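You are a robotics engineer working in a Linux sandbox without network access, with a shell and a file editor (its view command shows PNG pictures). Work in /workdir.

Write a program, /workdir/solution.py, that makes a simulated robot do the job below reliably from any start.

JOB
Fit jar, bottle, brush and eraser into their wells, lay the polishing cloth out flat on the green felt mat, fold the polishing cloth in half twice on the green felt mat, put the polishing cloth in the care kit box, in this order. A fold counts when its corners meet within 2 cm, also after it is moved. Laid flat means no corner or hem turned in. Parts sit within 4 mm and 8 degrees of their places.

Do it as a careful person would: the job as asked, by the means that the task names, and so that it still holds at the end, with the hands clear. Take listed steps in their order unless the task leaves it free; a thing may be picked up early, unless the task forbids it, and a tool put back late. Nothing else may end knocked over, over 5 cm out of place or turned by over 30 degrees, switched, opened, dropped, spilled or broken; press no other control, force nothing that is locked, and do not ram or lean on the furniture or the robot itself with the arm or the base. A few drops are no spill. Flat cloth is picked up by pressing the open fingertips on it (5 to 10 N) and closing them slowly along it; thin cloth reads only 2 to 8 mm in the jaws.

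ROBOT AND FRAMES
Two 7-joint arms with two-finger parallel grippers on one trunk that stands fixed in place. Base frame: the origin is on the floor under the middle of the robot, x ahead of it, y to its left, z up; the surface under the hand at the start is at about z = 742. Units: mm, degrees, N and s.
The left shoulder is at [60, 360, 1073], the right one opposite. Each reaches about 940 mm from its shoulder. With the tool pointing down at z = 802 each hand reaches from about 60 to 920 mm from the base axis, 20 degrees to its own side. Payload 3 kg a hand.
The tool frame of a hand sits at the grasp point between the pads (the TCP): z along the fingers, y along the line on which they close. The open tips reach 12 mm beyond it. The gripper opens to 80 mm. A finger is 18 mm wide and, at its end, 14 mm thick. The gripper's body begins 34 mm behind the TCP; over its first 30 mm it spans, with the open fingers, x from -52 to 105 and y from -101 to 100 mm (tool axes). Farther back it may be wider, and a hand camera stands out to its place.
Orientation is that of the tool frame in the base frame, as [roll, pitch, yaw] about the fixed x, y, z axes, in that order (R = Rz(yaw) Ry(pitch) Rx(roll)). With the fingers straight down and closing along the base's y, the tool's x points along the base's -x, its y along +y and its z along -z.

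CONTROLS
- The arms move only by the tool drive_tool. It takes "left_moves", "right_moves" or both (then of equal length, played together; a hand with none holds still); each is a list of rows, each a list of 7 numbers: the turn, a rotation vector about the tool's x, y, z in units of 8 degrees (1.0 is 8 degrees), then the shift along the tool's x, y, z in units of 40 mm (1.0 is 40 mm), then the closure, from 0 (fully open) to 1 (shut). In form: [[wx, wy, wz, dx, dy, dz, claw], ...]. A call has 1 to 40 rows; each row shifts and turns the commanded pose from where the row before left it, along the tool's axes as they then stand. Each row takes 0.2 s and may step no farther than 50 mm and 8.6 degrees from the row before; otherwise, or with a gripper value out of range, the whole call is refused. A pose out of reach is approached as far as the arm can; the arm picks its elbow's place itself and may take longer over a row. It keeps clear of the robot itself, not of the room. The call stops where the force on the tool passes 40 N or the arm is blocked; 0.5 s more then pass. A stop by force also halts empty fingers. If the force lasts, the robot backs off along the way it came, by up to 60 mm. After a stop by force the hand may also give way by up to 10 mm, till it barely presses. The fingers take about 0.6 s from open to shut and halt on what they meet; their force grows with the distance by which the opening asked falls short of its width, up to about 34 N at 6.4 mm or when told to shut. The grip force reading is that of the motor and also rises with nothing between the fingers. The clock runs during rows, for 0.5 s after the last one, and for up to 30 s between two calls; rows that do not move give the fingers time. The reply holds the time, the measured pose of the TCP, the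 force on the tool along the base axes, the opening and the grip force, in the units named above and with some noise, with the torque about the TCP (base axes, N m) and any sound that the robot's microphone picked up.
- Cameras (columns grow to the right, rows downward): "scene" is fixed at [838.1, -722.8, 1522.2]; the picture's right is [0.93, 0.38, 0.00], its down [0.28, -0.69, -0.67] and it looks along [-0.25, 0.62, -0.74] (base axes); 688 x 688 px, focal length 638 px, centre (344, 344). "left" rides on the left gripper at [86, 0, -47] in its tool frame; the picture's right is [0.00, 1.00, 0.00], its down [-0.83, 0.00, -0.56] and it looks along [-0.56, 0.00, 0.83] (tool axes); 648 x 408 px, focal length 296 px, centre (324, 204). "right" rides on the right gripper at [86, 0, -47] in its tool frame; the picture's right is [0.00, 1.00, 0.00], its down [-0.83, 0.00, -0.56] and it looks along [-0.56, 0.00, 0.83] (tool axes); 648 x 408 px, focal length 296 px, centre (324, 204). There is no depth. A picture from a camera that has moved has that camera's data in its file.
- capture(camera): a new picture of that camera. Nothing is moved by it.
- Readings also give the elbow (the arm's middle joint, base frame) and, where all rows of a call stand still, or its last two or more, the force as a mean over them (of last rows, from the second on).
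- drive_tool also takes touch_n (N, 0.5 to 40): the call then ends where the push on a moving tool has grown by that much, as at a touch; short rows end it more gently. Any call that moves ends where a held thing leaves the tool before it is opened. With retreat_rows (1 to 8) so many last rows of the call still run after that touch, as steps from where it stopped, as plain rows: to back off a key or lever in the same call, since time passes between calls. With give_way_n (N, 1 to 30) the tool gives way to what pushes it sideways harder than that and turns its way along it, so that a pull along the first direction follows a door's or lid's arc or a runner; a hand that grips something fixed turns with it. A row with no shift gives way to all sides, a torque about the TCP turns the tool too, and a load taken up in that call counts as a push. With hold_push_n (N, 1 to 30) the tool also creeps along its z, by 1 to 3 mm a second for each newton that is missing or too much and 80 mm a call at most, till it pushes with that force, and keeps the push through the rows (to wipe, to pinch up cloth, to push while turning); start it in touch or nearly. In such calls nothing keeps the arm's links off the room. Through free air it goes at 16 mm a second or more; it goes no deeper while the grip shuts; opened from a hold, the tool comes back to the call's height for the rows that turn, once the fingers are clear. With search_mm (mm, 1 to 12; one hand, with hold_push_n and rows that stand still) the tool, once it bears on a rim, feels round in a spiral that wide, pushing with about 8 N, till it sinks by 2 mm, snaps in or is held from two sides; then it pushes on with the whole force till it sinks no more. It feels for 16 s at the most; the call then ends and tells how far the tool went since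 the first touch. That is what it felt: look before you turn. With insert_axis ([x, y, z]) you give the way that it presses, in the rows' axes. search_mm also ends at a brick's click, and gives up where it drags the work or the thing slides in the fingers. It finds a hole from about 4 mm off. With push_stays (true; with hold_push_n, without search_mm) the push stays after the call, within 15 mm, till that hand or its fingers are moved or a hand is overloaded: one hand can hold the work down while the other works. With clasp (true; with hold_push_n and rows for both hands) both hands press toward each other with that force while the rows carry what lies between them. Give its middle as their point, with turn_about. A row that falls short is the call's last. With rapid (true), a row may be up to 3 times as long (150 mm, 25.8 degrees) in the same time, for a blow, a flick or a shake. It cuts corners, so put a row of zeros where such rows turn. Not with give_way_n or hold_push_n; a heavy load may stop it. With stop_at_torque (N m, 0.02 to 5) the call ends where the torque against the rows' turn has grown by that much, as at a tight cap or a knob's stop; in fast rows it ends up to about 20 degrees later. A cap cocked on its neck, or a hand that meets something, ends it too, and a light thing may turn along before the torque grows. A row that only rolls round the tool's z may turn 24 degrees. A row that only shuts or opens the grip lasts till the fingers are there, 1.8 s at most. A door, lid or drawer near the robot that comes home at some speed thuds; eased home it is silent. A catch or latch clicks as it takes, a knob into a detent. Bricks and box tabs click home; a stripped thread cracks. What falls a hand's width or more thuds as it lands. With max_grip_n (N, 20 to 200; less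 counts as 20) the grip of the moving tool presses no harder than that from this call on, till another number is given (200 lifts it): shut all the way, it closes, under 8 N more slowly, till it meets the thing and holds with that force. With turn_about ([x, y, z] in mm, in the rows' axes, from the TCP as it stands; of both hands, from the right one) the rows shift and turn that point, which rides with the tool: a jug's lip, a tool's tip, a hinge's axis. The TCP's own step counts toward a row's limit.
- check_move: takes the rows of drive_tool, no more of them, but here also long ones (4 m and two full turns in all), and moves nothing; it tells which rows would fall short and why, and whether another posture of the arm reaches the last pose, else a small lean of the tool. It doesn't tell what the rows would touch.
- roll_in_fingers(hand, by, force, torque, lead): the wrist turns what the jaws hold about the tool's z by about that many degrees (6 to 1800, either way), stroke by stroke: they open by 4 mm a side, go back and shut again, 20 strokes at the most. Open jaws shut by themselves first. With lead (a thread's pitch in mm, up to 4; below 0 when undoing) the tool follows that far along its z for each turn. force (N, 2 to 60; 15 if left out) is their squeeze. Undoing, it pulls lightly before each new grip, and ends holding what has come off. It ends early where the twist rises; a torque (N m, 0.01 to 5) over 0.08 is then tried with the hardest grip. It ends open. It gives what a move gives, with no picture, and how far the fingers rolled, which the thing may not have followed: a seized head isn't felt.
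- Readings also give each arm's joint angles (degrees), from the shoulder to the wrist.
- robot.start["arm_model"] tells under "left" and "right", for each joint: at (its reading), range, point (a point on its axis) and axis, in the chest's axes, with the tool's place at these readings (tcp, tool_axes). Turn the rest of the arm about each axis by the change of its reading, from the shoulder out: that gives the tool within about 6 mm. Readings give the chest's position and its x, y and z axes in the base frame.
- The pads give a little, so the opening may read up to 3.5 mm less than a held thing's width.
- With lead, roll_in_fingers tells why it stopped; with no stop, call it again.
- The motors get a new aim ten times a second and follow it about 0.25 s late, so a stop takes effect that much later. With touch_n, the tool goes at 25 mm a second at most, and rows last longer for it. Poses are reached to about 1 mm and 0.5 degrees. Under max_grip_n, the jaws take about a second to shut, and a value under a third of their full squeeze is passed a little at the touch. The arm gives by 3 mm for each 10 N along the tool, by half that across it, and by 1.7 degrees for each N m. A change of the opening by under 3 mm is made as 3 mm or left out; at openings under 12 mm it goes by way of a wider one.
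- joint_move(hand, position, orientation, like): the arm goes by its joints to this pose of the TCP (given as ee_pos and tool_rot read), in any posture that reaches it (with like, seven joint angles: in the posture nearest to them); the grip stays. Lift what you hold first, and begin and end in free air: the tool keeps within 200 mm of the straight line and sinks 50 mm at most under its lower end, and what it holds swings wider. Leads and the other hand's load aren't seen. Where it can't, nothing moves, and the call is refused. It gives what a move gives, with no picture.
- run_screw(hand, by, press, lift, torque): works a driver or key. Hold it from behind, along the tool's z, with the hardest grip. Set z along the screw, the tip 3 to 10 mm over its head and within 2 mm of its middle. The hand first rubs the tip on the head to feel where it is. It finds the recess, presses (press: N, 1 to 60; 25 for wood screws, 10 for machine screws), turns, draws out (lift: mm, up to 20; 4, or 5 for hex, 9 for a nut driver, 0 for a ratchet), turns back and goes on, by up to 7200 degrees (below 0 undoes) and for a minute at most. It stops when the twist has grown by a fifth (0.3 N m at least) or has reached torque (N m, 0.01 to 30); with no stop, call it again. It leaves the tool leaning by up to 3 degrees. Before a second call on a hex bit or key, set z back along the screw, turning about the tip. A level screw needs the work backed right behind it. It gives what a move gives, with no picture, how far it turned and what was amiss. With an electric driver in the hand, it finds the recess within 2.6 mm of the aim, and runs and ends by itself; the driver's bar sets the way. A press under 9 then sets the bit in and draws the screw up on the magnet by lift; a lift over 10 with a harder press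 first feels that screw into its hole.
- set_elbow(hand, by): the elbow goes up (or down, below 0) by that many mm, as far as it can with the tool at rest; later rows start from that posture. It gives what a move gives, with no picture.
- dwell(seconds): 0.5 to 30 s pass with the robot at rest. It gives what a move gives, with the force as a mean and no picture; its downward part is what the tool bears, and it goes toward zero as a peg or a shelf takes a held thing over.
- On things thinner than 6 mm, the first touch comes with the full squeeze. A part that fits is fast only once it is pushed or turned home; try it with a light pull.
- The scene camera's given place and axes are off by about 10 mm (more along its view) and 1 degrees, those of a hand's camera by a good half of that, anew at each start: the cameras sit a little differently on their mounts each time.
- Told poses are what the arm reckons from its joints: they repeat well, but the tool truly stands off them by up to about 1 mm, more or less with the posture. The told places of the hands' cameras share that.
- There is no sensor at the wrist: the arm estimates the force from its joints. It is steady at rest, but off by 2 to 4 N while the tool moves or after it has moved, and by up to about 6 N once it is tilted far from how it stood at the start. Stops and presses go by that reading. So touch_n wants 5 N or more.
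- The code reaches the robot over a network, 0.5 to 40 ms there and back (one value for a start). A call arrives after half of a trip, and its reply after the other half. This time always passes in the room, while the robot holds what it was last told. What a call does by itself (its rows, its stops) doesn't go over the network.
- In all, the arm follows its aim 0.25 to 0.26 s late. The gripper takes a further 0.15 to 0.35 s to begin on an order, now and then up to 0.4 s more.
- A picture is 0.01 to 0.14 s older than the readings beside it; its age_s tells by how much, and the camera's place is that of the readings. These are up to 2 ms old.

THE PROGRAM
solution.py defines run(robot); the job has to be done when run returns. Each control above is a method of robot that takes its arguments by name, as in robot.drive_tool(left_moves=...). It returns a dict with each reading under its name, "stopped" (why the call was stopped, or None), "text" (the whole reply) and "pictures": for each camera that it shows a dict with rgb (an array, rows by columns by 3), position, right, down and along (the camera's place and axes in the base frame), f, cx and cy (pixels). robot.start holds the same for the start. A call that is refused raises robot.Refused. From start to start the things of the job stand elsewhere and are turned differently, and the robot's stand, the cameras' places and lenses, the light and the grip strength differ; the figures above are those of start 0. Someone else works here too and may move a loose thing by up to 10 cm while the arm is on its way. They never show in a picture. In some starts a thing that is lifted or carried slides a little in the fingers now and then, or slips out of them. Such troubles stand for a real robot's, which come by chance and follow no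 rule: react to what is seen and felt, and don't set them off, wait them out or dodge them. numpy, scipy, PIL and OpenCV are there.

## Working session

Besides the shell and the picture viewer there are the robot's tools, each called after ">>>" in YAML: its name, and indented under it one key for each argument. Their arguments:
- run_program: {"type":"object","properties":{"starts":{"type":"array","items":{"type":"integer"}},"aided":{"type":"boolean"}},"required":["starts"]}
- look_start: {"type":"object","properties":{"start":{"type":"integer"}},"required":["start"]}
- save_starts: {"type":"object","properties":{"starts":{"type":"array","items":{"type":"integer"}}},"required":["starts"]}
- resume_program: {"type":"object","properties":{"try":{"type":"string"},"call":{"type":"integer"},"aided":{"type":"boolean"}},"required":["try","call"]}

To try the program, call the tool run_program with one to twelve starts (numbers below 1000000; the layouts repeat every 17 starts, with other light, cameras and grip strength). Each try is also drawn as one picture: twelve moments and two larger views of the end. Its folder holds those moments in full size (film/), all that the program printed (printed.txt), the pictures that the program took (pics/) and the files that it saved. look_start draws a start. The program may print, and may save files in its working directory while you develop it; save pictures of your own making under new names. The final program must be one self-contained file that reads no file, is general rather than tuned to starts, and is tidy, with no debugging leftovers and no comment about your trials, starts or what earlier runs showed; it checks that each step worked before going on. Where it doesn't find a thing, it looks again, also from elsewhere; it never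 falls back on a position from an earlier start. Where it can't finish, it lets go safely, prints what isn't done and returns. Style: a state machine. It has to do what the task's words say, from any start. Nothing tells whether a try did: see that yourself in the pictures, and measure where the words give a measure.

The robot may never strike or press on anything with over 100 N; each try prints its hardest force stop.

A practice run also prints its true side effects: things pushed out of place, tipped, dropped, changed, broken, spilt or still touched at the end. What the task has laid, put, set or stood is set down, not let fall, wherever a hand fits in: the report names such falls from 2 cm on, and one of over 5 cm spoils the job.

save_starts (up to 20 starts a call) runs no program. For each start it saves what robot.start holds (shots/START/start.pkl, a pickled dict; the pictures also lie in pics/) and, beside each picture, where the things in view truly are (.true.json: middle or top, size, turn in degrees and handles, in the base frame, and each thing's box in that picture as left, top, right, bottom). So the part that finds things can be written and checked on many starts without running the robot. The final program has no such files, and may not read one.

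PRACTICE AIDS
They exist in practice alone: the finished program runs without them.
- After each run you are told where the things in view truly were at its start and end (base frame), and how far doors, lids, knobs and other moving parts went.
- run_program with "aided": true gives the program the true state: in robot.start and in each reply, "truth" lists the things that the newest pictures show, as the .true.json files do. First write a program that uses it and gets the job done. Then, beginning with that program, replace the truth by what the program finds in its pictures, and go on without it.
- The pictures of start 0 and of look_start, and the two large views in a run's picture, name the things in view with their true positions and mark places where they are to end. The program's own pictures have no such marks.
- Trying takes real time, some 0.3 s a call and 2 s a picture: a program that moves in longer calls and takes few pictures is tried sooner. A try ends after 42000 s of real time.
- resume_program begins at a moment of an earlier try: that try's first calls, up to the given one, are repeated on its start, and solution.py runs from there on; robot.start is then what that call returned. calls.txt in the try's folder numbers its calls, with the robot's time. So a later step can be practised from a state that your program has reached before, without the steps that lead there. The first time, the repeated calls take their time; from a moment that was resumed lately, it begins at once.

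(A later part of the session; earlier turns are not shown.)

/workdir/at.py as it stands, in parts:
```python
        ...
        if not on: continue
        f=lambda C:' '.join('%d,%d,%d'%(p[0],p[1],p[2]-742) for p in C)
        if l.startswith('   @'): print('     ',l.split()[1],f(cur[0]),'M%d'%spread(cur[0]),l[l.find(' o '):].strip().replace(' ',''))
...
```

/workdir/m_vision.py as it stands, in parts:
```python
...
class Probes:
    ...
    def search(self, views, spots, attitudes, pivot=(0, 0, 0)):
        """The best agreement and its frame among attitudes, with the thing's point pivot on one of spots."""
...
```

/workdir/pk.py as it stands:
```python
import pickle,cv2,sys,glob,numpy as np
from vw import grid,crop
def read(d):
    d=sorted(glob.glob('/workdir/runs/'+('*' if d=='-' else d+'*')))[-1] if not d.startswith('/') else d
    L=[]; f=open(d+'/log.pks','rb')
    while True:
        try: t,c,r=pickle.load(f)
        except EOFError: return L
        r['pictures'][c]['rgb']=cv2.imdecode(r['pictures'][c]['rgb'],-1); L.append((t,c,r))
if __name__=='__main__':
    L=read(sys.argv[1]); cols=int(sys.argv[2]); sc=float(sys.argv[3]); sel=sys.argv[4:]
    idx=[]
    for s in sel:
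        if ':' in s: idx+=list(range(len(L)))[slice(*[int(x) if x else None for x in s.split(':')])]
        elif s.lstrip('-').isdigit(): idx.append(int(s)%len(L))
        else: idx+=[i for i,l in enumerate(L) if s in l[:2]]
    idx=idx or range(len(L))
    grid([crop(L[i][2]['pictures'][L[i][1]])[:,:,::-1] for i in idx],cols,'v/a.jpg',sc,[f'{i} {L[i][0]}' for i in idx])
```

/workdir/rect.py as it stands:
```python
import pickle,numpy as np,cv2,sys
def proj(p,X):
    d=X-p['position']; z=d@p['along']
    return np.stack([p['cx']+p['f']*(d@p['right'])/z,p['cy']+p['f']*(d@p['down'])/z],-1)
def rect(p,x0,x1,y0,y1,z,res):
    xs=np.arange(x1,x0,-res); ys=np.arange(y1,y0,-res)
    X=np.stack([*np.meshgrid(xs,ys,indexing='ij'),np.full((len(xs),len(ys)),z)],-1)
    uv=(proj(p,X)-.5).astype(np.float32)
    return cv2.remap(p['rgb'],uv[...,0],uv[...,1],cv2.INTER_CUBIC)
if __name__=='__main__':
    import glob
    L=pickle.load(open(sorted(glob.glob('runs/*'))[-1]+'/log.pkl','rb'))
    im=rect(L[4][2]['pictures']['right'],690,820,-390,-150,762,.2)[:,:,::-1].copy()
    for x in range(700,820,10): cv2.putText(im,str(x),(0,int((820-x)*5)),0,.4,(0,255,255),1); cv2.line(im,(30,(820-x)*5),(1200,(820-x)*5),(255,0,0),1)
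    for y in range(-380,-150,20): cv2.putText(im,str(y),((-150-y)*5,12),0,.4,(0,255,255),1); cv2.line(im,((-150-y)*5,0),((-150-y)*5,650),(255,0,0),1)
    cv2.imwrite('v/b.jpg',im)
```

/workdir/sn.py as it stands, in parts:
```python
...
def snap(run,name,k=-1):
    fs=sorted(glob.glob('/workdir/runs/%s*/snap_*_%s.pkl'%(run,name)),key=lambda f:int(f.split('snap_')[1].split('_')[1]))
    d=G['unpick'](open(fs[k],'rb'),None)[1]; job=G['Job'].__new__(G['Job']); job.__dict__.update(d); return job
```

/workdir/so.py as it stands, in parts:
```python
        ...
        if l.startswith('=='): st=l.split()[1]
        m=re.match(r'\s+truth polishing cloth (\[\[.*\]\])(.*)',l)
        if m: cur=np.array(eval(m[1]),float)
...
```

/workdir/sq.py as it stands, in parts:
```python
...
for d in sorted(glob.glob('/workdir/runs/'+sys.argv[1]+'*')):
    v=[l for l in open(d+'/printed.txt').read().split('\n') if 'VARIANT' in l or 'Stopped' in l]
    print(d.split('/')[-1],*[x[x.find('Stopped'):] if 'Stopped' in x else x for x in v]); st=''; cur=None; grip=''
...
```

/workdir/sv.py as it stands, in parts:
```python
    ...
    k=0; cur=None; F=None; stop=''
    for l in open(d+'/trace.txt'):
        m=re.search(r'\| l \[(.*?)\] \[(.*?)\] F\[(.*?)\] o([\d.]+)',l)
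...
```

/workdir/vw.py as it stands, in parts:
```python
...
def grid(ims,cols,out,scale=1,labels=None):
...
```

>>> run_program:
  starts: [173,174,175,176,177,178,179,180,181,182,183,184]
  aided: true

```text
start 173: the program ran to its end; ended at 342 s after 252 calls; force stops 0; side effects: none; picture: runs/094_start173/film.png
truly, at the start (base frame, mm): shoe cream jar middle [721.0, 160.0, 763.0], turned -170.0 degrees; sole wash bottle middle [563.0, -6.0, 788.0], turned 32.0 degrees; polish brush middle [727.0, 20.0, 760.0], turned -111.0 degrees; suede eraser middle [626.0, 75.0, 758.0], turned 134.0 degrees; polishing cloth middle [722.0, 270.0, 753.0], its own corners [[614.0, 352.0, 744.0], [546.0, 240.0, 743.0], [833.0, 219.0, 743.0], [892.0, 317.0, 747.0]], 38% lying open; green felt mat top [710.0, 35.0, 742.0], turned 90.0 degrees; care kit box top [616.0, -270.0, 746.0], turned -90.0 degrees; number one cube middle [580.0, 590.0, 754.0], turned -96.0 degrees; care kit box middle [655.0, -270.0, 755.0], turned -90.0 degrees; harbour style block middle [642.0, 595.0, 754.0], turned -87.0 degrees; dune style block middle [580.0, 680.0, 754.0], turned -90.0 degrees
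truly, at the end (base frame, mm): shoe cream jar middle [758.0, -203.0, 771.0], turned -170.0 degrees; sole wash bottle middle [758.0, -262.0, 796.0], turned 32.0 degrees; polish brush middle [773.0, -327.0, 768.0], turned -90.0 degrees; suede eraser middle [735.0, -328.0, 766.0], turned 90.0 degrees; polishing cloth middle [636.0, -291.0, 759.0], its own corners [[545.0, -240.0, 747.0], [571.0, -224.0, 755.0], [545.0, -252.0, 751.0], [540.0, -251.0, 749.0]], 24% lying open; green felt mat top [710.0, 35.0, 742.0], turned 90.0 degrees; care kit box top [616.0, -270.0, 746.0], turned -90.0 degrees; number one cube middle [580.0, 590.0, 754.0], turned -96.0 degrees; harbour style block middle [642.0, 595.0, 754.0], turned -87.0 degrees; dune style block middle [580.0, 680.0, 754.0], turned -90.0 degrees; care kit box middle [655.0, -270.0, 755.0], turned -90.0 degrees; number zero cube middle [642.0, 680.0, 754.0], turned -82.0 degrees; meadow style block middle [704.0, 680.0, 754.0], turned -88.0 degrees
inspect_part smooth_cloth smooth_cloth centre_cloth fold_once fold_twice VARIANT 173 top 845 right force 8
take_packet stow_packet check_packet check_parts Done.

start 174: the program ran to its end; ended at 386 s after 266 calls; force stops 0; side effects: none; picture: runs/094_start174/film.png
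truly, at the start (base frame, mm): shoe cream jar middle [575.0, 49.0, 763.0], turned 173.0 degrees; sole wash bottle middle [753.0, 34.0, 788.0], turned 107.0 degrees; polish brush middle [727.0, -106.0, 760.0], turned 113.0 degrees; suede eraser middle [575.0, -182.0, 758.0], turned 45.0 degrees; polishing cloth middle [705.0, 215.0, 753.0], its own corners [[593.0, 294.0, 744.0], [530.0, 177.0, 743.0], [818.0, 170.0, 743.0], [873.0, 269.0, 750.0]], 38% lying open; green felt mat top [710.0, -65.0, 742.0], turned 90.0 degrees; care kit box top [616.0, -370.0, 746.0], turned -90.0 degrees; care kit box middle [655.0, -370.0, 755.0], turned -90.0 degrees; number one cube middle [580.0, 490.0, 754.0], turned -96.0 degrees; harbour style block middle [642.0, 495.0, 754.0], turned -87.0 degrees
truly, at the end (base frame, mm): shoe cream jar middle [757.0, -304.0, 771.0], turned 173.0 degrees; sole wash bottle middle [757.0, -361.0, 796.0], turned 107.0 degrees; polish brush middle [772.0, -428.0, 768.0], turned 89.0 degrees; suede eraser middle [735.0, -428.0, 766.0], turned 90.0 degrees; polishing cloth middle [621.0, -372.0, 751.0], its own corners [[531.0, -311.0, 747.0], [641.0, -405.0, 755.0], [534.0, -314.0, 751.0], [529.0, -319.0, 749.0]], 27% lying open; green felt mat top [710.0, -65.0, 742.0], turned 90.0 degrees; care kit box top [616.0, -370.0, 746.0], turned -90.0 degrees; number one cube middle [580.0, 490.0, 754.0], turned -96.0 degrees; dune style block middle [580.0, 580.0, 754.0], turned -90.0 degrees; harbour style block middle [642.0, 495.0, 754.0], turned -87.0 degrees; number zero cube middle [642.0, 580.0, 754.0], turned -82.0 degrees; care kit box middle [655.0, -370.0, 755.0], turned -90.0 degrees; meadow style block middle [704.0, 580.0, 754.0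], turned -88.0 degrees; sale header middle [780.0, 510.0, 781.0], turned -90.0 degrees; header rack middle [780.0, 510.0, 750.0], turned -90.0 degrees
inspect_part smooth_cloth smooth_cloth centre_cloth fold_once fold_twice VARIANT 174 top 862 right force 10
take_packet stow_packet check_packet check_parts Done.

start 175: the program ran to its end; ended at 396 s after 293 calls; force stops 0; side effects: none; picture: runs/094_start175/film.png
truly, at the start (base frame, mm): shoe cream jar middle [588.0, 87.0, 763.0], turned 40.0 degrees; sole wash bottle middle [768.0, -9.0, 788.0], turned -25.0 degrees; polish brush middle [497.0, -53.0, 760.0], turned 88.0 degrees; suede eraser middle [638.0, 172.0, 758.0], turned -173.0 degrees; polishing cloth middle [704.0, 322.0, 753.0], its own corners [[604.0, 415.0, 744.0], [526.0, 306.0, 743.0], [809.0, 261.0, 743.0], [877.0, 353.0, 747.0]], 39% lying open; green felt mat top [710.0, 35.0, 742.0], turned 90.0 degrees; care kit box top [616.0, -270.0, 746.0], turned -90.0 degrees; care kit box middle [655.0, -270.0, 755.0], turned -90.0 degrees
truly, at the end (base frame, mm): shoe cream jar middle [759.0, -204.0, 771.0], turned 37.0 degrees; sole wash bottle middle [758.0, -261.0, 796.0], turned -25.0 degrees; polish brush middle [776.0, -327.0, 768.0], turned 90.0 degrees; suede eraser middle [737.0, -327.0, 766.0], turned 90.0 degrees; polishing cloth middle [629.0, -273.0, 752.0], its own corners [[540.0, -211.0, 747.0], [556.0, -213.0, 755.0], [546.0, -213.0, 750.0], [544.0, -215.0, 749.0]], 26% lying open; green felt mat top [710.0, 35.0, 742.0], turned 90.0 degrees; care kit box top [617.0, -270.0, 746.0], turned -90.0 degrees; number one cube middle [580.0, 590.0, 754.0], turned -96.0 degrees; harbour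 style block middle [642.0, 595.0, 754.0], turned -87.0 degrees; dune style block middle [580.0, 680.0, 754.0], turned -90.0 degrees; care kit box middle [656.0, -270.0, 755.0], turned -90.0 degrees; number zero cube middle [642.0, 680.0, 754.0], turned -82.0 degrees
inspect_part inspect_part smooth_cloth smooth_cloth centre_cloth fold_once fold_twice VARIANT 175 top 845 right force 10
take_packet stow_packet check_packet check_parts Done.

start 176: the program ran to its end; ended at 359 s after 255 calls; force stops 0; side effects: none; picture: runs/094_start176/film.png
truly, at the start (base frame, mm): shoe cream jar middle [612.0, 60.0, 763.0], turned 175.0 degrees; sole wash bottle middle [605.0, -69.0, 788.0], turned 27.0 degrees; polish brush middle [724.0, -10.0, 760.0], turned 103.0 degrees; suede eraser middle [579.0, -191.0, 758.0], turned 137.0 degrees; polishing cloth middle [695.0, 201.0, 753.0], its own corners [[602.0, 300.0, 744.0], [516.0, 198.0, 743.0], [795.0, 133.0, 743.0], [871.0, 219.0, 750.0]], 39% lying open; green felt mat top [710.0, -65.0, 742.0], turned 90.0 degrees; care kit box top [616.0, -370.0, 746.0], turned -90.0 degrees; care kit box middle [655.0, -370.0, 755.0], turned -90.0 degrees; number one cube middle [580.0, 490.0, 754.0], turned -96.0 degrees; harbour style block middle [642.0, 495.0, 754.0], turned -87.0 degrees
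truly, at the end (base frame, mm): shoe cream jar middle [757.0, -304.0, 771.0], turned 175.0 degrees; sole wash bottle middle [758.0, -362.0, 796.0], turned 27.0 degrees; polish brush middle [774.0, -428.0, 768.0], turned 90.0 degrees; suede eraser middle [736.0, -428.0, 766.0], turned -90.0 degrees; polishing cloth middle [626.0, -370.0, 752.0], its own corners [[541.0, -313.0, 747.0], [543.0, -315.0, 758.0], [534.0, -314.0, 750.0], [543.0, -320.0, 749.0]], 27% lying open; green felt mat top [710.0, -65.0, 742.0], turned 90.0 degrees; care kit box top [616.0, -370.0, 746.0], turned -90.0 degrees; number one cube middle [580.0, 490.0, 754.0], turned -96.0 degrees; dune style block middle [580.0, 580.0, 754.0], turned -90.0 degrees; harbour style block middle [642.0, 495.0, 754.0], turned -87.0 degrees; number zero cube middle [642.0, 580.0, 754.0], turned -82.0 degrees; care kit box middle [655.0, -370.0, 755.0], turned -90.0 degrees; meadow style block middle [704.0, 580.0, 754.0], turned -88.0 degrees; sale header middle [780.0, 510.0, 781.0], turned -90.0 degrees; header rack middle [780.0, 510.0, 750.0], turned -90.0 degrees
smooth_cloth smooth_cloth centre_cloth fold_once fold_twice VARIANT 176 top 862 right force 8
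take_packet stow_packet check_packet check_parts Not done: fit the jar.

start 177: the program ran to its end; ended at 356 s after 243 calls; force stops 0; side effects: none; picture: runs/094_start177/film.png
truly, at the start (base frame, mm): shoe cream jar middle [579.0, 15.0, 763.0], turned 118.0 degrees; sole wash bottle middle [666.0, -115.0, 788.0], turned -130.0 degrees; polish brush middle [592.0, -186.0, 760.0], turned 101.0 degrees; suede eraser middle [764.0, -23.0, 758.0], turned 144.0 degrees; polishing cloth middle [734.0, 223.0, 753.0], its own corners [[631.0, 314.0, 744.0], [555.0, 206.0, 743.0], [839.0, 164.0, 743.0], [907.0, 258.0, 749.0]], 39% lying open; green felt mat top [710.0, -65.0, 742.0], turned 90.0 degrees; care kit box top [616.0, -370.0, 746.0], turned -90.0 degrees; care kit box middle [655.0, -370.0, 755.0], turned -90.0 degrees; number one cube middle [580.0, 490.0, 754.0], turned -96.0 degrees; harbour style block middle [642.0, 495.0, 754.0], turned -87.0 degrees
truly, at the end (base frame, mm): shoe cream jar middle [756.0, -303.0, 771.0], turned 118.0 degrees; sole wash bottle middle [757.0, -361.0, 796.0], turned -130.0 degrees; polish brush middle [773.0, -427.0, 768.0], turned 90.0 degrees; suede eraser middle [734.0, -427.0, 766.0], turned 90.0 degrees; polishing cloth middle [616.0, -366.0, 751.0], its own corners [[535.0, -303.0, 747.0], [534.0, -309.0, 757.0], [529.0, -309.0, 750.0], [533.0, -309.0, 749.0]], 27% lying open; green felt mat top [710.0, -65.0, 742.0], turned 90.0 degrees; care kit box top [616.0, -370.0, 746.0], turned -90.0 degrees; number one cube middle [580.0, 490.0, 754.0], turned -96.0 degrees; dune style block middle [580.0, 580.0, 754.0], turned -90.0 degrees; harbour style block middle [642.0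, 495.0, 754.0], turned -87.0 degrees; number zero cube middle [642.0, 580.0, 754.0], turned -82.0 degrees; care kit box middle [655.0, -370.0, 755.0], turned -90.0 degrees; meadow style block middle [704.0, 580.0, 754.0], turned -88.0 degrees; sale header middle [780.0, 510.0, 781.0], turned -90.0 degrees; header rack middle [780.0, 510.0, 750.0], turned -90.0 degrees
smooth_cloth smooth_cloth centre_cloth fold_once fold_twice VARIANT 177 top 845 right force 8
take_packet stow_packet check_packet check_parts Done.

start 178: the program ran to its end; ended at 465 s after 330 calls; force stops 0; side effects: none; picture: runs/094_start178/film.png
truly, at the start (base frame, mm): shoe cream jar middle [708.0, 9.0, 763.0], turned -91.0 degrees; sole wash bottle middle [650.0, 121.0, 788.0], turned -131.0 degrees; polish brush middle [580.0, 39.0, 760.0], turned 120.0 degrees; suede eraser middle [791.0, -45.0, 758.0], turned 76.0 degrees; polishing cloth middle [785.0, 337.0, 753.0], its own corners [[663.0, 399.0, 744.0], [617.0, 274.0, 743.0], [902.0, 307.0, 743.0], [945.0, 412.0, 750.0]], 39% lying open; green felt mat top [760.0, 35.0, 742.0], turned 90.0 degrees; care kit box top [666.0, -270.0, 746.0], turned -90.0 degrees; care kit box middle [705.0, -270.0, 755.0], turned -90.0 degrees
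truly, at the end (base frame, mm): shoe cream jar middle [808.0, -204.0, 771.0], turned -84.0 degrees; sole wash bottle middle [808.0, -261.0, 796.0], turned -131.0 degrees; polish brush middle [824.0, -328.0, 768.0], turned 90.0 degrees; suede eraser middle [785.0, -327.0, 766.0], turned 90.0 degrees; polishing cloth middle [722.0, 257.0, 744.0], its own corners [[560.0, 389.0, 744.0], [617.0, 113.0, 743.0], [857.0, 113.0, 743.0], [856.0, 421.0, 744.0]], 93% lying open; green felt mat top [760.0, 35.0, 742.0], turned 90.0 degrees; care kit box top [666.0, -270.0, 746.0], turned -90.0 degrees; number one cube middle [630.0, 590.0, 754.0], turned -96.0 degrees; harbour style block middle [692.0, 595.0, 754.0], turned -87.0 degrees; care kit box middle [705.0, -270.0, 755.0], turned -90.0 degrees
inspect_part smooth_cloth smooth_cloth free_corner free_corner smooth_cloth smooth_cloth free_corner smooth_cloth smooth_cloth smooth_cloth smooth_cloth smooth_cloth smooth_cloth smooth_cloth Stopped: study_cloth does not succeed.
Not done: lay the cloth flat, fold it once, fold it a second time, put it in the box.

start 179: the program ran to its end; ended at 325 s after 234 calls; force stops 0; side effects: none; picture: runs/094_start179/film.png
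truly, at the start (base frame, mm): shoe cream jar middle [517.0, 17.0, 763.0], turned 84.0 degrees; sole wash bottle middle [618.0, -121.0, 788.0], turned 137.0 degrees; polish brush middle [494.0, -106.0, 760.0], turned -112.0 degrees; suede eraser middle [749.0, -63.0, 758.0], turned -33.0 degrees; polishing cloth middle [725.0, 167.0, 753.0], its own corners [[631.0, 265.0, 744.0], [546.0, 163.0, 743.0], [826.0, 99.0, 743.0], [900.0, 189.0, 748.0]], 39% lying open; green felt mat top [710.0, -115.0, 742.0], turned 90.0 degrees; care kit box top [616.0, -420.0, 746.0], turned -90.0 degrees; care kit box middle [655.0, -420.0, 755.0], turned -90.0 degrees; harbour style block middle [642.0, 445.0, 754.0], turned -87.0 degrees
truly, at the end (base frame, mm): shoe cream jar middle [758.0, -354.0, 771.0], turned 85.0 degrees; sole wash bottle middle [757.0, -412.0, 796.0], turned 137.0 degrees; polish brush middle [773.0, -477.0, 768.0], turned -90.0 degrees; suede eraser middle [736.0, -478.0, 766.0], turned -90.0 degrees; polishing cloth middle [617.0, -418.0, 751.0], its own corners [[530.0, -357.0, 747.0], [538.0, -364.0, 756.0], [530.0, -364.0, 750.0], [530.0, -362.0, 749.0]], 27% lying open; green felt mat top [710.0, -115.0, 742.0], turned 90.0 degrees; care kit box top [616.0, -420.0, 746.0], turned -90.0 degrees; number one cube middle [580.0, 440.0, 754.0], turned -96.0 degrees; dune style block middle [580.0, 530.0, 754.0], turned -90.0 degrees; harbour style block middle [642.0, 445.0, 754.0], turned -87.0 degrees; number zero cube middle [642.0, 530.0, 754.0], turned -82.0 degrees; care kit box middle [655.0, -420.0, 755.0], turned -90.0 degrees; meadow style block middle [704.0, 530.0, 754.0], turned -88.0 degrees; sale header middle [780.0, 460.0, 781.0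], turned -90.0 degrees; header rack middle [780.0, 460.0, 750.0], turned -90.0 degrees
smooth_cloth smooth_cloth centre_cloth fold_once fold_twice VARIANT 179 top 845 right force 10
take_packet stow_packet check_packet check_parts Done.

start 180: the program ran to its end; ended at 343 s after 242 calls; force stops 0; side effects: none; picture: runs/094_start180/film.png
truly, at the start (base frame, mm): shoe cream jar middle [737.0, -102.0, 763.0], turned 55.0 degrees; sole wash bottle middle [649.0, -152.0, 788.0], turned -33.0 degrees; polish brush middle [583.0, -143.0, 760.0], turned -86.0 degrees; suede eraser middle [587.0, -61.0, 758.0], turned -165.0 degrees; polishing cloth middle [727.0, 243.0, 753.0], its own corners [[623.0, 332.0, 744.0], [550.0, 220.0, 743.0], [834.0, 187.0, 743.0], [899.0, 280.0, 749.0]], 39% lying open; green felt mat top [710.0, -15.0, 742.0], turned 90.0 degrees; care kit box top [616.0, -320.0, 746.0], turned -90.0 degrees; care kit box middle [655.0, -320.0, 755.0], turned -90.0 degrees
truly, at the end (base frame, mm): shoe cream jar middle [758.0, -255.0, 771.0], turned 55.0 degrees; sole wash bottle middle [758.0, -311.0, 796.0], turned -33.0 degrees; polish brush middle [775.0, -377.0, 768.0], turned -90.0 degrees; suede eraser middle [736.0, -378.0, 766.0], turned 90.0 degrees; polishing cloth middle [628.0, -322.0, 754.0], its own corners [[529.0, -273.0, 747.0], [557.0, -269.0, 753.0], [532.0, -276.0, 749.0], [532.0, -281.0, 749.0]], 26% lying open; green felt mat top [710.0, -15.0, 742.0], turned 90.0 degrees; care kit box top [617.0, -320.0, 746.0], turned -90.0 degrees; number one cube middle [580.0, 540.0, 754.0], turned -96.0 degrees; harbour style block middle [642.0, 545.0, 754.0], turned -87.0 degrees; care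 kit box middle [656.0, -320.0, 755.0], turned -90.0 degrees; sale header middle [780.0, 560.0, 781.0], turned -90.0 degrees
smooth_cloth smooth_cloth centre_cloth fold_once fold_twice VARIANT 180 top 862 right force 8
take_packet stow_packet check_packet check_parts Done.

start 181: the program ran to its end; ended at 370 s after 267 calls; force stops 0; side effects: none; picture: runs/094_start181/film.png
truly, at the start (base frame, mm): shoe cream jar middle [764.0, -85.0, 763.0], turned 102.0 degrees; sole wash bottle middle [612.0, 65.0, 788.0], turned -176.0 degrees; polish brush middle [702.0, -7.0, 760.0], turned -34.0 degrees; suede eraser middle [555.0, 121.0, 758.0], turned -164.0 degrees; polishing cloth middle [719.0, 317.0, 753.0], its own corners [[605.0, 393.0, 744.0], [543.0, 277.0, 743.0], [832.0, 273.0, 743.0], [884.0, 377.0, 748.0]], 39% lying open; green felt mat top [710.0, 35.0, 742.0], turned 90.0 degrees; care kit box top [616.0, -270.0, 746.0], turned -90.0 degrees; care kit box middle [655.0, -270.0, 755.0], turned -90.0 degrees
truly, at the end (base frame, mm): shoe cream jar middle [756.0, -205.0, 771.0], turned 101.0 degrees; sole wash bottle middle [756.0, -261.0, 796.0], turned -176.0 degrees; polish brush middle [771.0, -328.0, 768.0], turned -90.0 degrees; suede eraser middle [733.0, -327.0, 766.0], turned 90.0 degrees; polishing cloth middle [625.0, -275.0, 751.0], its own corners [[534.0, -212.0, 747.0], [666.0, -306.0, 772.0], [534.0, -221.0, 750.0], [532.0, -220.0, 749.0]], 27% lying open; green felt mat top [710.0, 35.0, 742.0], turned 90.0 degrees; care kit box top [615.0, -270.0, 746.0], turned -90.0 degrees; number one cube middle [580.0, 590.0, 754.0], turned -96.0 degrees; harbour style block middle [642.0, 595.0,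 754.0], turned -87.0 degrees; care kit box middle [654.0, -270.0, 755.0], turned -90.0 degrees
inspect_part smooth_cloth smooth_cloth centre_cloth fold_once fold_twice VARIANT 181 top 845 right force 8
take_packet stow_packet check_packet check_parts Done.

start 182: the program ran to its end; ended at 334 s after 236 calls; force stops 0; side effects: none; picture: runs/094_start182/film.png
truly, at the start (base frame, mm): shoe cream jar middle [666.0, 25.0, 763.0], turned -87.0 degrees; sole wash bottle middle [520.0, -205.0, 788.0], turned 9.0 degrees; polish brush middle [651.0, -115.0, 760.0], turned 160.0 degrees; suede eraser middle [566.0, -117.0, 758.0], turned -175.0 degrees; polishing cloth middle [714.0, 209.0, 753.0], its own corners [[621.0, 310.0, 744.0], [534.0, 209.0, 743.0], [813.0, 140.0, 743.0], [889.0, 227.0, 749.0]], 39% lying open; green felt mat top [710.0, -65.0, 742.0], turned 90.0 degrees; care kit box top [616.0, -370.0, 746.0], turned -90.0 degrees; care kit box middle [655.0, -370.0, 755.0], turned -90.0 degrees; harbour style block middle [642.0, 495.0, 754.0], turned -87.0 degrees; number one cube middle [580.0, 490.0, 754.0], turned -96.0 degrees; sale header middle [780.0, 510.0, 781.0], turned -90.0 degrees
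truly, at the end (base frame, mm): shoe cream jar middle [757.0, -304.0, 771.0], turned -87.0 degrees; sole wash bottle middle [758.0, -361.0, 796.0], turned 10.0 degrees; polish brush middle [773.0, -428.0, 768.0], turned -89.0 degrees; suede eraser middle [735.0, -428.0, 766.0], turned 90.0 degrees; polishing cloth middle [618.0, -359.0, 752.0], its own corners [[560.0, -289.0, 747.0], [529.0, -296.0, 763.0], [521.0, -291.0, 747.0], [558.0, -298.0, 748.0]], 30% lying open; green felt mat top [710.0, -65.0, 742.0], turned 90.0 degrees; care kit box top [616.0, -370.0, 746.0], turned -90.0 degrees; number one cube middle [580.0, 490.0, 754.0], turned -96.0 degrees; dune style block middle [580.0, 580.0, 754.0], turned -90.0 degrees; harbour style block middle [642.0, 495.0, 754.0], turned -87.0 degrees; number zero cube middle [642.0, 580.0, 754.0], turned -82.0 degrees; care kit box middle [655.0, -370.0, 755.0], turned -90.0 degrees; meadow style block middle [704.0, 580.0, 754.0], turned -88.0 degrees; sale header middle [780.0, 510.0, 781.0], turned -90.0 degrees; header rack middle [780.0, 510.0, 750.0], turned -90.0 degrees
smooth_cloth smooth_cloth centre_cloth fold_once fold_twice VARIANT 182 top 862 right force 10
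take_packet stow_packet check_packet check_parts Done.

start 183: the program ran to its end; ended at 338 s after 227 calls; force stops 0; side effects: none; picture: runs/094_start183/film.png
truly, at the start (base frame, mm): shoe cream jar middle [706.0, 69.0, 763.0], turned 170.0 degrees; sole wash bottle middle [784.0, -78.0, 788.0], turned -11.0 degrees; polish brush middle [726.0, -147.0, 760.0], turned -179.0 degrees; suede eraser middle [636.0, 81.0, 758.0], turned 128.0 degrees; polishing cloth middle [753.0, 277.0, 753.0], its own corners [[628.0, 332.0, 744.0], [587.0, 206.0, 743.0], [872.0, 253.0, 743.0], [907.0, 364.0, 749.0]], 39% lying open; green felt mat top [760.0, -15.0, 742.0], turned 90.0 degrees; care kit box top [666.0, -320.0, 746.0], turned -90.0 degrees; care kit box middle [705.0, -320.0, 755.0], turned -90.0 degrees; number one cube middle [630.0, 540.0, 754.0], turned -96.0 degrees; harbour style block middle [692.0, 545.0, 754.0], turned -87.0 degrees
truly, at the end (base frame, mm): shoe cream jar middle [808.0, -254.0, 771.0], turned 170.0 degrees; sole wash bottle middle [808.0, -312.0, 796.0], turned -11.0 degrees; polish brush middle [823.0, -377.0, 768.0], turned -90.0 degrees; suede eraser middle [786.0, -378.0, 766.0], turned 90.0 degrees; polishing cloth middle [671.0, -317.0, 753.0], its own corners [[603.0, -246.0, 747.0], [592.0, -256.0, 756.0], [581.0, -252.0, 747.0], [605.0, -252.0, 749.0]], 29% lying open; green felt mat top [760.0, -15.0, 742.0], turned 90.0 degrees; care kit box top [666.0, -320.0, 746.0], turned -90.0 degrees; number one cube middle [630.0, 540.0, 754.0], turned -96.0 degrees; harbour style block middle [692.0, 545.0, 754.0], turned -87.0 degrees; care kit box middle [705.0, -320.0, 755.0], turned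 -90.0 degrees
smooth_cloth smooth_cloth centre_cloth fold_once fold_twice VARIANT 183 top 845 right force 10
take_packet stow_packet check_packet check_parts Done.

start 184: the program ran to its end; ended at 316 s after 229 calls; force stops 0; side effects: none; picture: runs/094_start184/film.png
truly, at the start (base frame, mm): shoe cream jar middle [715.0, -62.0, 763.0], turned 164.0 degrees; sole wash bottle middle [607.0, -32.0, 788.0], turned -163.0 degrees; polish brush middle [508.0, -128.0, 760.0], turned 117.0 degrees; suede eraser middle [784.0, -142.0, 758.0], turned -76.0 degrees; polishing cloth middle [694.0, 143.0, 753.0], its own corners [[587.0, 227.0, 744.0], [517.0, 114.0, 743.0], [805.0, 93.0, 743.0], [864.0, 192.0, 750.0]], 39% lying open; green felt mat top [710.0, -115.0, 742.0], turned 90.0 degrees; care kit box top [616.0, -420.0, 746.0], turned -90.0 degrees; care kit box middle [655.0, -420.0, 755.0], turned -90.0 degrees; number one cube middle [580.0, 440.0, 754.0], turned -96.0 degrees; harbour style block middle [642.0, 445.0, 754.0], turned -87.0 degrees; sale header middle [780.0, 460.0, 781.0], turned -90.0 degrees; header rack middle [780.0, 460.0, 750.0], turned -90.0 degrees; number zero cube middle [642.0, 530.0, 754.0], turned -82.0 degrees; dune style block middle [580.0, 530.0, 754.0], turned -90.0 degrees
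truly, at the end (base frame, mm): shoe cream jar middle [757.0, -353.0, 771.0], turned 164.0 degrees; sole wash bottle middle [757.0, -411.0, 796.0], turned -163.0 degrees; polish brush middle [773.0, -477.0, 768.0], turned 90.0 degrees; suede eraser middle [735.0, -477.0, 766.0], turned -90.0 degrees; polishing cloth middle [623.0, -414.0, 751.0], its own corners [[568.0, -336.0, 747.0], [537.0, -351.0, 749.0], [533.0, -344.0, 747.0], [565.0, -344.0, 749.0]], 30% lying open; green felt mat top [710.0, -115.0, 742.0], turned 90.0 degrees; care kit box top [616.0, -420.0, 746.0], turned -90.0 degrees; number one cube middle [580.0, 440.0, 754.0], turned -96.0 degrees; dune style block middle [580.0, 530.0, 754.0], turned -90.0 degrees; harbour style block middle [642.0, 445.0, 754.0], turned -87.0 degrees; number zero cube middle [642.0, 530.0, 754.0], turned -82.0 degrees; care kit box middle [655.0, -420.0, 755.0], turned -90.0 degrees; meadow style block middle [704.0, 530.0, 754.0], turned -88.0 degrees; sale header middle [780.0, 460.0, 781.0], turned -90.0 degrees; header rack middle [780.0, 460.0, 750.0], turned -90.0 degrees
smooth_cloth smooth_cloth centre_cloth fold_once fold_twice VARIANT 184 top 862 right force 8
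take_packet stow_packet check_packet check_parts Done.
```

```bash
cd /workdir && cat > fs.py <<'E'
# python3 fs.py RUN: corners relative to c0 at each stage of fold 2 and after
import sys,glob,re,numpy as np
skip=sys.argv[2].split(',') if len(sys.argv)>2 else []
for d in sorted(glob.glob('/workdir/runs/'+sys.argv[1]+'*'),key=lambda d:int(d.split('start')[-1])):
    print(d.split('start')[-1],*[l[l.find('VARIANT')+11:] for l in open(d+'/printed.txt').read().split('\n') if 'VARIANT' in l]); st=''; on=False; cur=None; last=None
    def out(tag,extra=''):
        C=cur; M=max(np.linalg.norm(a-b) for a in C for b in C)
        if tag not in skip: print('   %-7s c0 %d,%d |'%(tag,*C[0][:2]),' '.join('%d,%d,%d'%(*(p-C[0])[:2],p[2]-742) for p in C[1:]),'M%d'%M if M<200 else '',extra)
    for l in open(d+'/trace.txt'):
        if l.startswith('=='):
            if on and st in('take_packet','check_packet'): out(st[:5])
            st=l.split()[1]
            if st=='fold_twice': on=True; out('strip')
        m=re.match(r'\s+truth polishing cloth (\[\[.*\]\])(.*)',l)
        if m: cur=np.array(eval(m[1]))
        if on and l.startswith('   @ '): out(l.split()[1],l[l.find(' o '):].strip().split('] ')[0] if 'lift' in l else '')
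        if on and l.startswith('#') and re.search('out of reach|passed its|blocked',l): print('      !',st,l[l.rfind('(row'):][:70] if 'reach' in l else l[20:130])
E
python3 fs.py 094 Dgath,open,take_
```

```text
173  top 845 right force 8
   strip   c0 649,267 | 9,-299,2 9,-294,3 6,8,1  
   Dlift   c0 651,264 | 5,-248,35 4,-248,41 6,8,1  o [6.5, 6.1
   over    c0 651,264 | 4,-37,9 3,-38,14 6,8,1 M47 
   risen   c0 651,266 | 2,2,13 2,8,4 6,8,2 M13 
   after   c0 646,297 | 0,2,12 1,7,4 4,8,2 M12 
   check   c0 545,-240 | 26,16,13 0,-12,9 -5,-11,7 M41 
174  top 862 right force 10
   strip   c0 653,267 | 4,-300,2 7,-292,3 2,11,2  
   Dlift   c0 652,263 | -32,-295,1 5,-252,52 2,11,1  o [15.1, 3.5
   over    c0 652,263 | -113,-104,16 5,-39,26 1,11,2 M162 
   risen   c0 652,263 | -112,-106,15 4,2,20 1,11,2 M163 
   after   c0 650,286 | -118,-78,7 7,5,6 1,11,2 M150 
   check   c0 531,-311 | 110,-94,13 3,-3,9 -2,-8,7 M144 
175  top 845 right force 10
   strip   c0 651,269 | 6,-301,2 7,-299,3 8,6,3  
      ! fold_twice (row 5: the arm would meet the other arm; short by 15.0 mm and 0.0 deg
      ! fold_twice (row 2: the arm would meet the other arm; short by 12.0 mm and 0.0 deg
   Dlift   c0 650,268 | 5,-250,34 8,-251,40 7,6,3  o [7.0, 3.5
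   over    c0 647,269 | 9,-41,10 12,-42,15 6,7,2 M51 
   risen   c0 647,269 | -1,-12,24 9,9,4 6,7,3 M30 
   after   c0 650,290 | 0,0,9 10,8,4 6,6,3 M13 
   check   c0 540,-211 | 16,-2,13 6,-2,8 4,-4,7 M18 
176  top 862 right force 8
   strip   c0 651,270 | 7,-301,2 9,-298,3 5,5,2  
   Dlift   c0 650,268 | -1,-250,35 7,-252,39 5,5,2  o [5.1, 3.5
   over    c0 647,266 | 3,-38,12 11,-39,15 5,1,8 M42 
   risen   c0 647,267 | 1,-6,20 13,12,4 5,4,3 M26 
   after   c0 644,281 | 4,3,13 13,12,4 6,4,3 M17 
   check   c0 541,-313 | 2,-2,16 -7,-1,8 2,-7,7 M12 
177  top 845 right force 8
   strip   c0 653,265 | 4,-300,2 6,-293,3 1,10,1  
   Dlift   c0 654,262 | 1,-247,35 3,-247,41 3,9,1  o [6.2, 13.9
   over    c0 654,262 | 1,-33,10 2,-33,15 3,9,2 M43 
   risen   c0 654,263 | 0,7,13 2,14,4 3,10,2 M14 
   after   c0 655,284 | 1,8,14 3,13,4 2,9,2 M15 
   check   c0 535,-303 | -1,-6,15 -6,-6,8 -2,-6,7 M11 
178
179  top 845 right force 10
   strip   c0 653,269 | 4,-299,2 6,-297,3 3,5,2  
   Dlift   c0 656,265 | 0,-246,34 1,-247,39 3,5,2  o [6.1, 2.6
   over    c0 656,266 | 1,-38,10 2,-39,14 3,5,2 M45 
   risen   c0 655,268 | -5,-2,16 2,5,14 3,5,2 M17 
   after   c0 657,286 | -1,1,11 2,8,4 3,5,3 M10 
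   check   c0 530,-357 | 8,-7,14 0,-7,8 0,-5,7 M13 
180  top 862 right force 8
   strip   c0 657,267 | -5,-301,3 5,-293,3 -3,10,2  
   Dlift   c0 654,263 | -31,-298,1 -2,-246,55 -2,10,1  o [2.6, 3.8
   over    c0 655,263 | -129,-79,44 -3,-32,30 -2,9,1 M160 
   risen   c0 656,262 | -135,-88,36 3,5,3 -2,10,1 M169 
   after   c0 652,285 | -125,-110,20 1,15,2 -3,10,1 M178 
   check   c0 529,-273 | 28,4,11 3,-3,7 3,-8,7 M28 
181  top 845 right force 8
   strip   c0 651,266 | 7,-299,2 9,-294,3 6,9,2  
   Dlift   c0 653,262 | -16,-299,1 3,-252,62 6,9,1  o [14.6, 3.2
   over    c0 653,262 | -86,-139,23 3,-39,36 6,9,1 M175 
   risen   c0 653,262 | -90,-133,24 7,6,4 6,9,2 M172 
   after   c0 654,290 | -117,-106,12 7,7,3 6,9,2 M168 
   check   c0 534,-212 | 132,-94,30 0,-9,8 -2,-8,7 M163 
182  top 862 right force 10
   strip   c0 653,267 | 4,-299,2 6,-293,3 1,10,2  
   Dlift   c0 649,264 | -12,-262,30 5,-247,69 2,9,1  o [2.7, 3.4
   over    c0 648,265 | -11,-52,7 6,-36,44 1,8,2 M61 
   risen   c0 647,266 | -5,16,24 5,41,1 2,7,2 M41 
   after   c0 649,285 | 0,35,17 10,40,1 1,7,2 M41 
   check   c0 560,-289 | -31,-7,21 -39,-2,5 -2,-9,6 M39 
183  top 845 right force 10
   strip   c0 701,267 | 8,-299,3 10,-295,3 3,8,2  
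   Dlift   c0 701,264 | 2,-248,34 -1,-248,41 4,7,1  o [6.1, 3.5
   over    c0 703,262 | 0,-35,14 -2,-35,21 4,6,2 M45 
   risen   c0 703,263 | -11,12,14 6,25,1 4,5,2 M25 
   after   c0 701,282 | -6,16,10 6,26,1 5,6,2 M26 
   check   c0 603,-246 | -11,-10,14 -22,-6,5 2,-6,7 M24 
184  top 862 right force 8
   strip   c0 655,268 | 2,-300,2 5,-295,3 -1,7,3  
   Dlift   c0 658,265 | -6,-247,35 -2,-248,41 -1,7,2  o [5.8, 3.4
   over    c0 656,269 | -4,-40,9 0,-41,15 -2,6,2 M48 
   risen   c0 655,270 | -8,19,10 -1,36,1 -1,6,2 M36 
   after   c0 657,281 | -7,30,5 2,36,1 -1,5,2 M36 
   check   c0 568,-336 | -31,-15,7 -35,-8,5 -3,-8,7 M35 
```

```bash
cd /workdir && python3 - <<'E'
import cv2
from pk import read
from vw import grid
ims=[];lab=[]
for n in (174,180,181,182,173,177,175,184):
    L=read('094_start%d'%n)
    for t in('Dgath','Dlift'):
        m=[x for x in L if x[0]==t and x[1]=='left'][0]
        im=m[2]['pictures']['left']['rgb'][:,:,::-1][238:408,214:434]
        im=cv2.convertScaleAbs(im,alpha=1.5)
        ims.append(cv2.resize(im,None,fx=2,fy=2,interpolation=cv2.INTER_CUBIC)); lab.append('%d %s'%(n,t))
grid(ims,4,'v/a.jpg',1,lab)
E
python3 fs.py 094 Dlift,open,take_,over,risen,after,check | grep -v "!" | paste - - - | cut -c1-170; for n in 174 180 181 173 177; do awk '/^== fold_twice/{on=1} on' runs/094_start$n/trace.txt | grep "^#" | grep -v " pic " | sed -n 5,9p | sed 's/real [0-9]* //; s/| r .*//; s/; the commanded pose is now the measured one//; s/{.max_grip_n.: 200}//' | cut -c1-170; echo; done
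```

```text
173  top 845 right force 8	   strip   c0 649,267 | 9,-299,2 9,-294,3 6,8,1  	   Dgath   c0 651,264 | 6,-268,3 5,-268,8 6,7,2  
174  top 862 right force 10	   strip   c0 653,267 | 4,-300,2 7,-292,3 2,11,2  	   Dgath   c0 651,262 | 4,-266,1 8,-267,18 2,11,1  
175  top 845 right force 10	   strip   c0 651,269 | 6,-301,2 7,-299,3 8,6,3  	   Dgath   c0 650,268 | 7,-269,4 8,-269,6 7,6,3  
176  top 862 right force 8	   strip   c0 651,270 | 7,-301,2 9,-298,3 5,5,2  	   Dgath   c0 649,267 | 2,-268,1 10,-269,4 5,5,3  
177  top 845 right force 8	   strip   c0 653,265 | 4,-300,2 6,-293,3 1,10,1  	   Dgath   c0 654,262 | 2,-266,5 4,-267,7 3,9,1  
178	179  top 845 right force 10	   strip   c0 653,269 | 4,-299,2 6,-297,3 3,5,2  
   Dgath   c0 656,265 | 0,-267,3 2,-267,6 3,5,2  	180  top 862 right force 8	   strip   c0 657,267 | -5,-301,3 5,-293,3 -3,10,2  
   Dgath   c0 654,264 | -9,-271,0 -2,-270,19 -2,10,1  	181  top 845 right force 8	   strip   c0 651,266 | 7,-299,2 9,-294,3 6,9,2  
   Dgath   c0 653,262 | 1,-267,1 4,-268,27 6,9,1  	182  top 862 right force 10	   strip   c0 653,267 | 4,-299,2 6,-293,3 1,10,2  
   Dgath   c0 649,264 | -3,-270,1 8,-268,21 2,9,1  	183  top 845 right force 10	   strip   c0 701,267 | 8,-299,3 10,-295,3 3,8,2  
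   Dgath   c0 701,264 | 5,-266,2 3,-266,8 4,8,2  	184  top 862 right force 8	   strip   c0 655,268 | 2,-300,2 5,-295,3 -1,7,3  
   Dgath   c0 658,265 | -4,-265,3 -1,-266,6 -1,7,3  		
#209 t=286.8 n=5   | l [644.7, -15.2, 758.4] [-177.4, 10.9, -0.9] F[-7.9, 8.0, 16.3] o55.9 g0 
#210 t=289.4 n=8  stopped in row 8 (right hand): the held thing left the tool | l [646.8, 2.0, 758.2] [-176.5, 10.4, -0.2] F[-0.3, 1.1, 1.0] o16.7 g6 
#211 t=290.4 n=2   | l [646.4, 2.0, 757.6] [-176.7, 10.5, -0.2] F[-2.5, -2.1, 14.0] o16.6 g6 
#214 t=291.6 n=3   | l [645.6, 7.0, 758.1] [-176.7, 10.8, -0.2] F[1.3, 0.8, 3.3] o16.7 g6 
#215 t=293.8 n=1 {'max_grip_n': 20}  | l [645.7, 7.3, 758.2] [-176.8, 11.2, -0.1] F[1.3, 0.5, 1.9] o15.1 g19 

#189 t=253.8 n=5   | l [646.8, -15.7, 757.3] [-177.5, 11.0, -0.8] F[-5.8, 6.3, 17.0] o55.4 g0 
#190 t=255.9 n=8   | l [645.8, 1.2, 757.0] [-176.8, 10.6, -0.7] F[-1.7, -4.1, 13.3] o16.3 g3 
#193 t=257.6 n=3  stopped in row 3 (left hand): the held thing left the tool | l [645.8, 7.5, 758.1] [-176.5, 10.9, -0.5] F[-0.1, -0.2, 0.6] o14.7 g0 
#194 t=263.1 n=1 {'max_grip_n': 20}  | l [645.7, 7.5, 758.5] [-176.5, 10.9, -0.5] F[-0.3, 0.4, 0.5] o2.6 g20 
#195 t=264.8 n=3   | l [646.7, 17.0, 791.9] [179.9, 11.0, -0.2] F[-0.5, 1.4, -0.6] o2.6 g20 

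#208 t=279.5 n=5   | l [644.4, -17.1, 757.2] [-177.5, 10.9, -0.8] F[-4.3, 5.9, 15.1] o56.6 g0 
#209 t=282.3 n=8  stopped in row 8 (right hand): the held thing left the tool | l [645.6, 0.6, 757.6] [-176.6, 10.5, -0.6] F[0.7, 0.8, 1.6] o16.1 g6 
#210 t=283.2 n=2   | l [646.0, 1.6, 757.2] [-176.8, 10.7, -0.2] F[-1.6, -3.2, 13.0] o16.0 g6 
#213 t=284.4 n=3   | l [646.1, 6.0, 757.7] [-176.6, 11.0, -0.1] F[0.8, -0.2, 2.9] o16.1 g7 
#214 t=286.4 n=1 {'max_grip_n': 20}  | l [645.4, 6.3, 757.5] [-176.6, 10.9, 0.0] F[0.1, 0.0, 3.9] o14.6 g19 

#200 t=263.8 n=5   | l [644.8, -14.5, 757.7] [-177.7, 11.2, -0.4] F[-6.6, 4.8, 15.1] o56.4 g0 
#201 t=266.6 n=8   | l [645.7, 2.6, 758.0] [-176.9, 10.4, -0.3] F[0.6, -5.4, 13.4] o15.6 g0 
#204 t=267.8 n=3   | l [644.8, 7.9, 758.1] [-176.7, 10.9, -0.1] F[1.4, -1.5, 3.0] o16.3 g0 
#205 t=269.3 n=1 {'max_grip_n': 20}  | l [644.7, 8.1, 758.4] [-176.8, 11.2, 0.0] F[0.4, -0.5, 2.8] o6.5 g21 
#206 t=271.0 n=3   | l [644.6, 18.3, 791.8] [179.9, 11.2, 0.1] F[0.1, 0.4, 0.7] o6.5 g21 

#186 t=247.9 n=5   | l [646.1, -17.0, 757.7] [-177.6, 11.2, -0.4] F[-6.1, 5.3, 17.3] o55.8 g0 
#187 t=250.5 n=8  stopped in row 8 (left hand): the held thing left the tool | l [647.1, -0.7, 757.8] [-176.8, 10.7, -0.4] F[-0.2, -1.4, 3.2] o16.1 g0 
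#188 t=251.4 n=2   | l [647.5, 0.7, 757.4] [-176.8, 10.8, 0.0] F[-2.2, -4.1, 13.7] o15.5 g0 
#191 t=252.6 n=3   | l [646.9, 6.6, 757.9] [-176.6, 11.2, 0.1] F[-1.6, -3.7, 2.5] o16.1 g0 
#192 t=254.7 n=1 {'max_grip_n': 20}  | l [646.8, 6.6, 758.2] [-176.4, 11.1, 0.2] F[-1.4, -2.7, 2.0] o6.2 g21 
```

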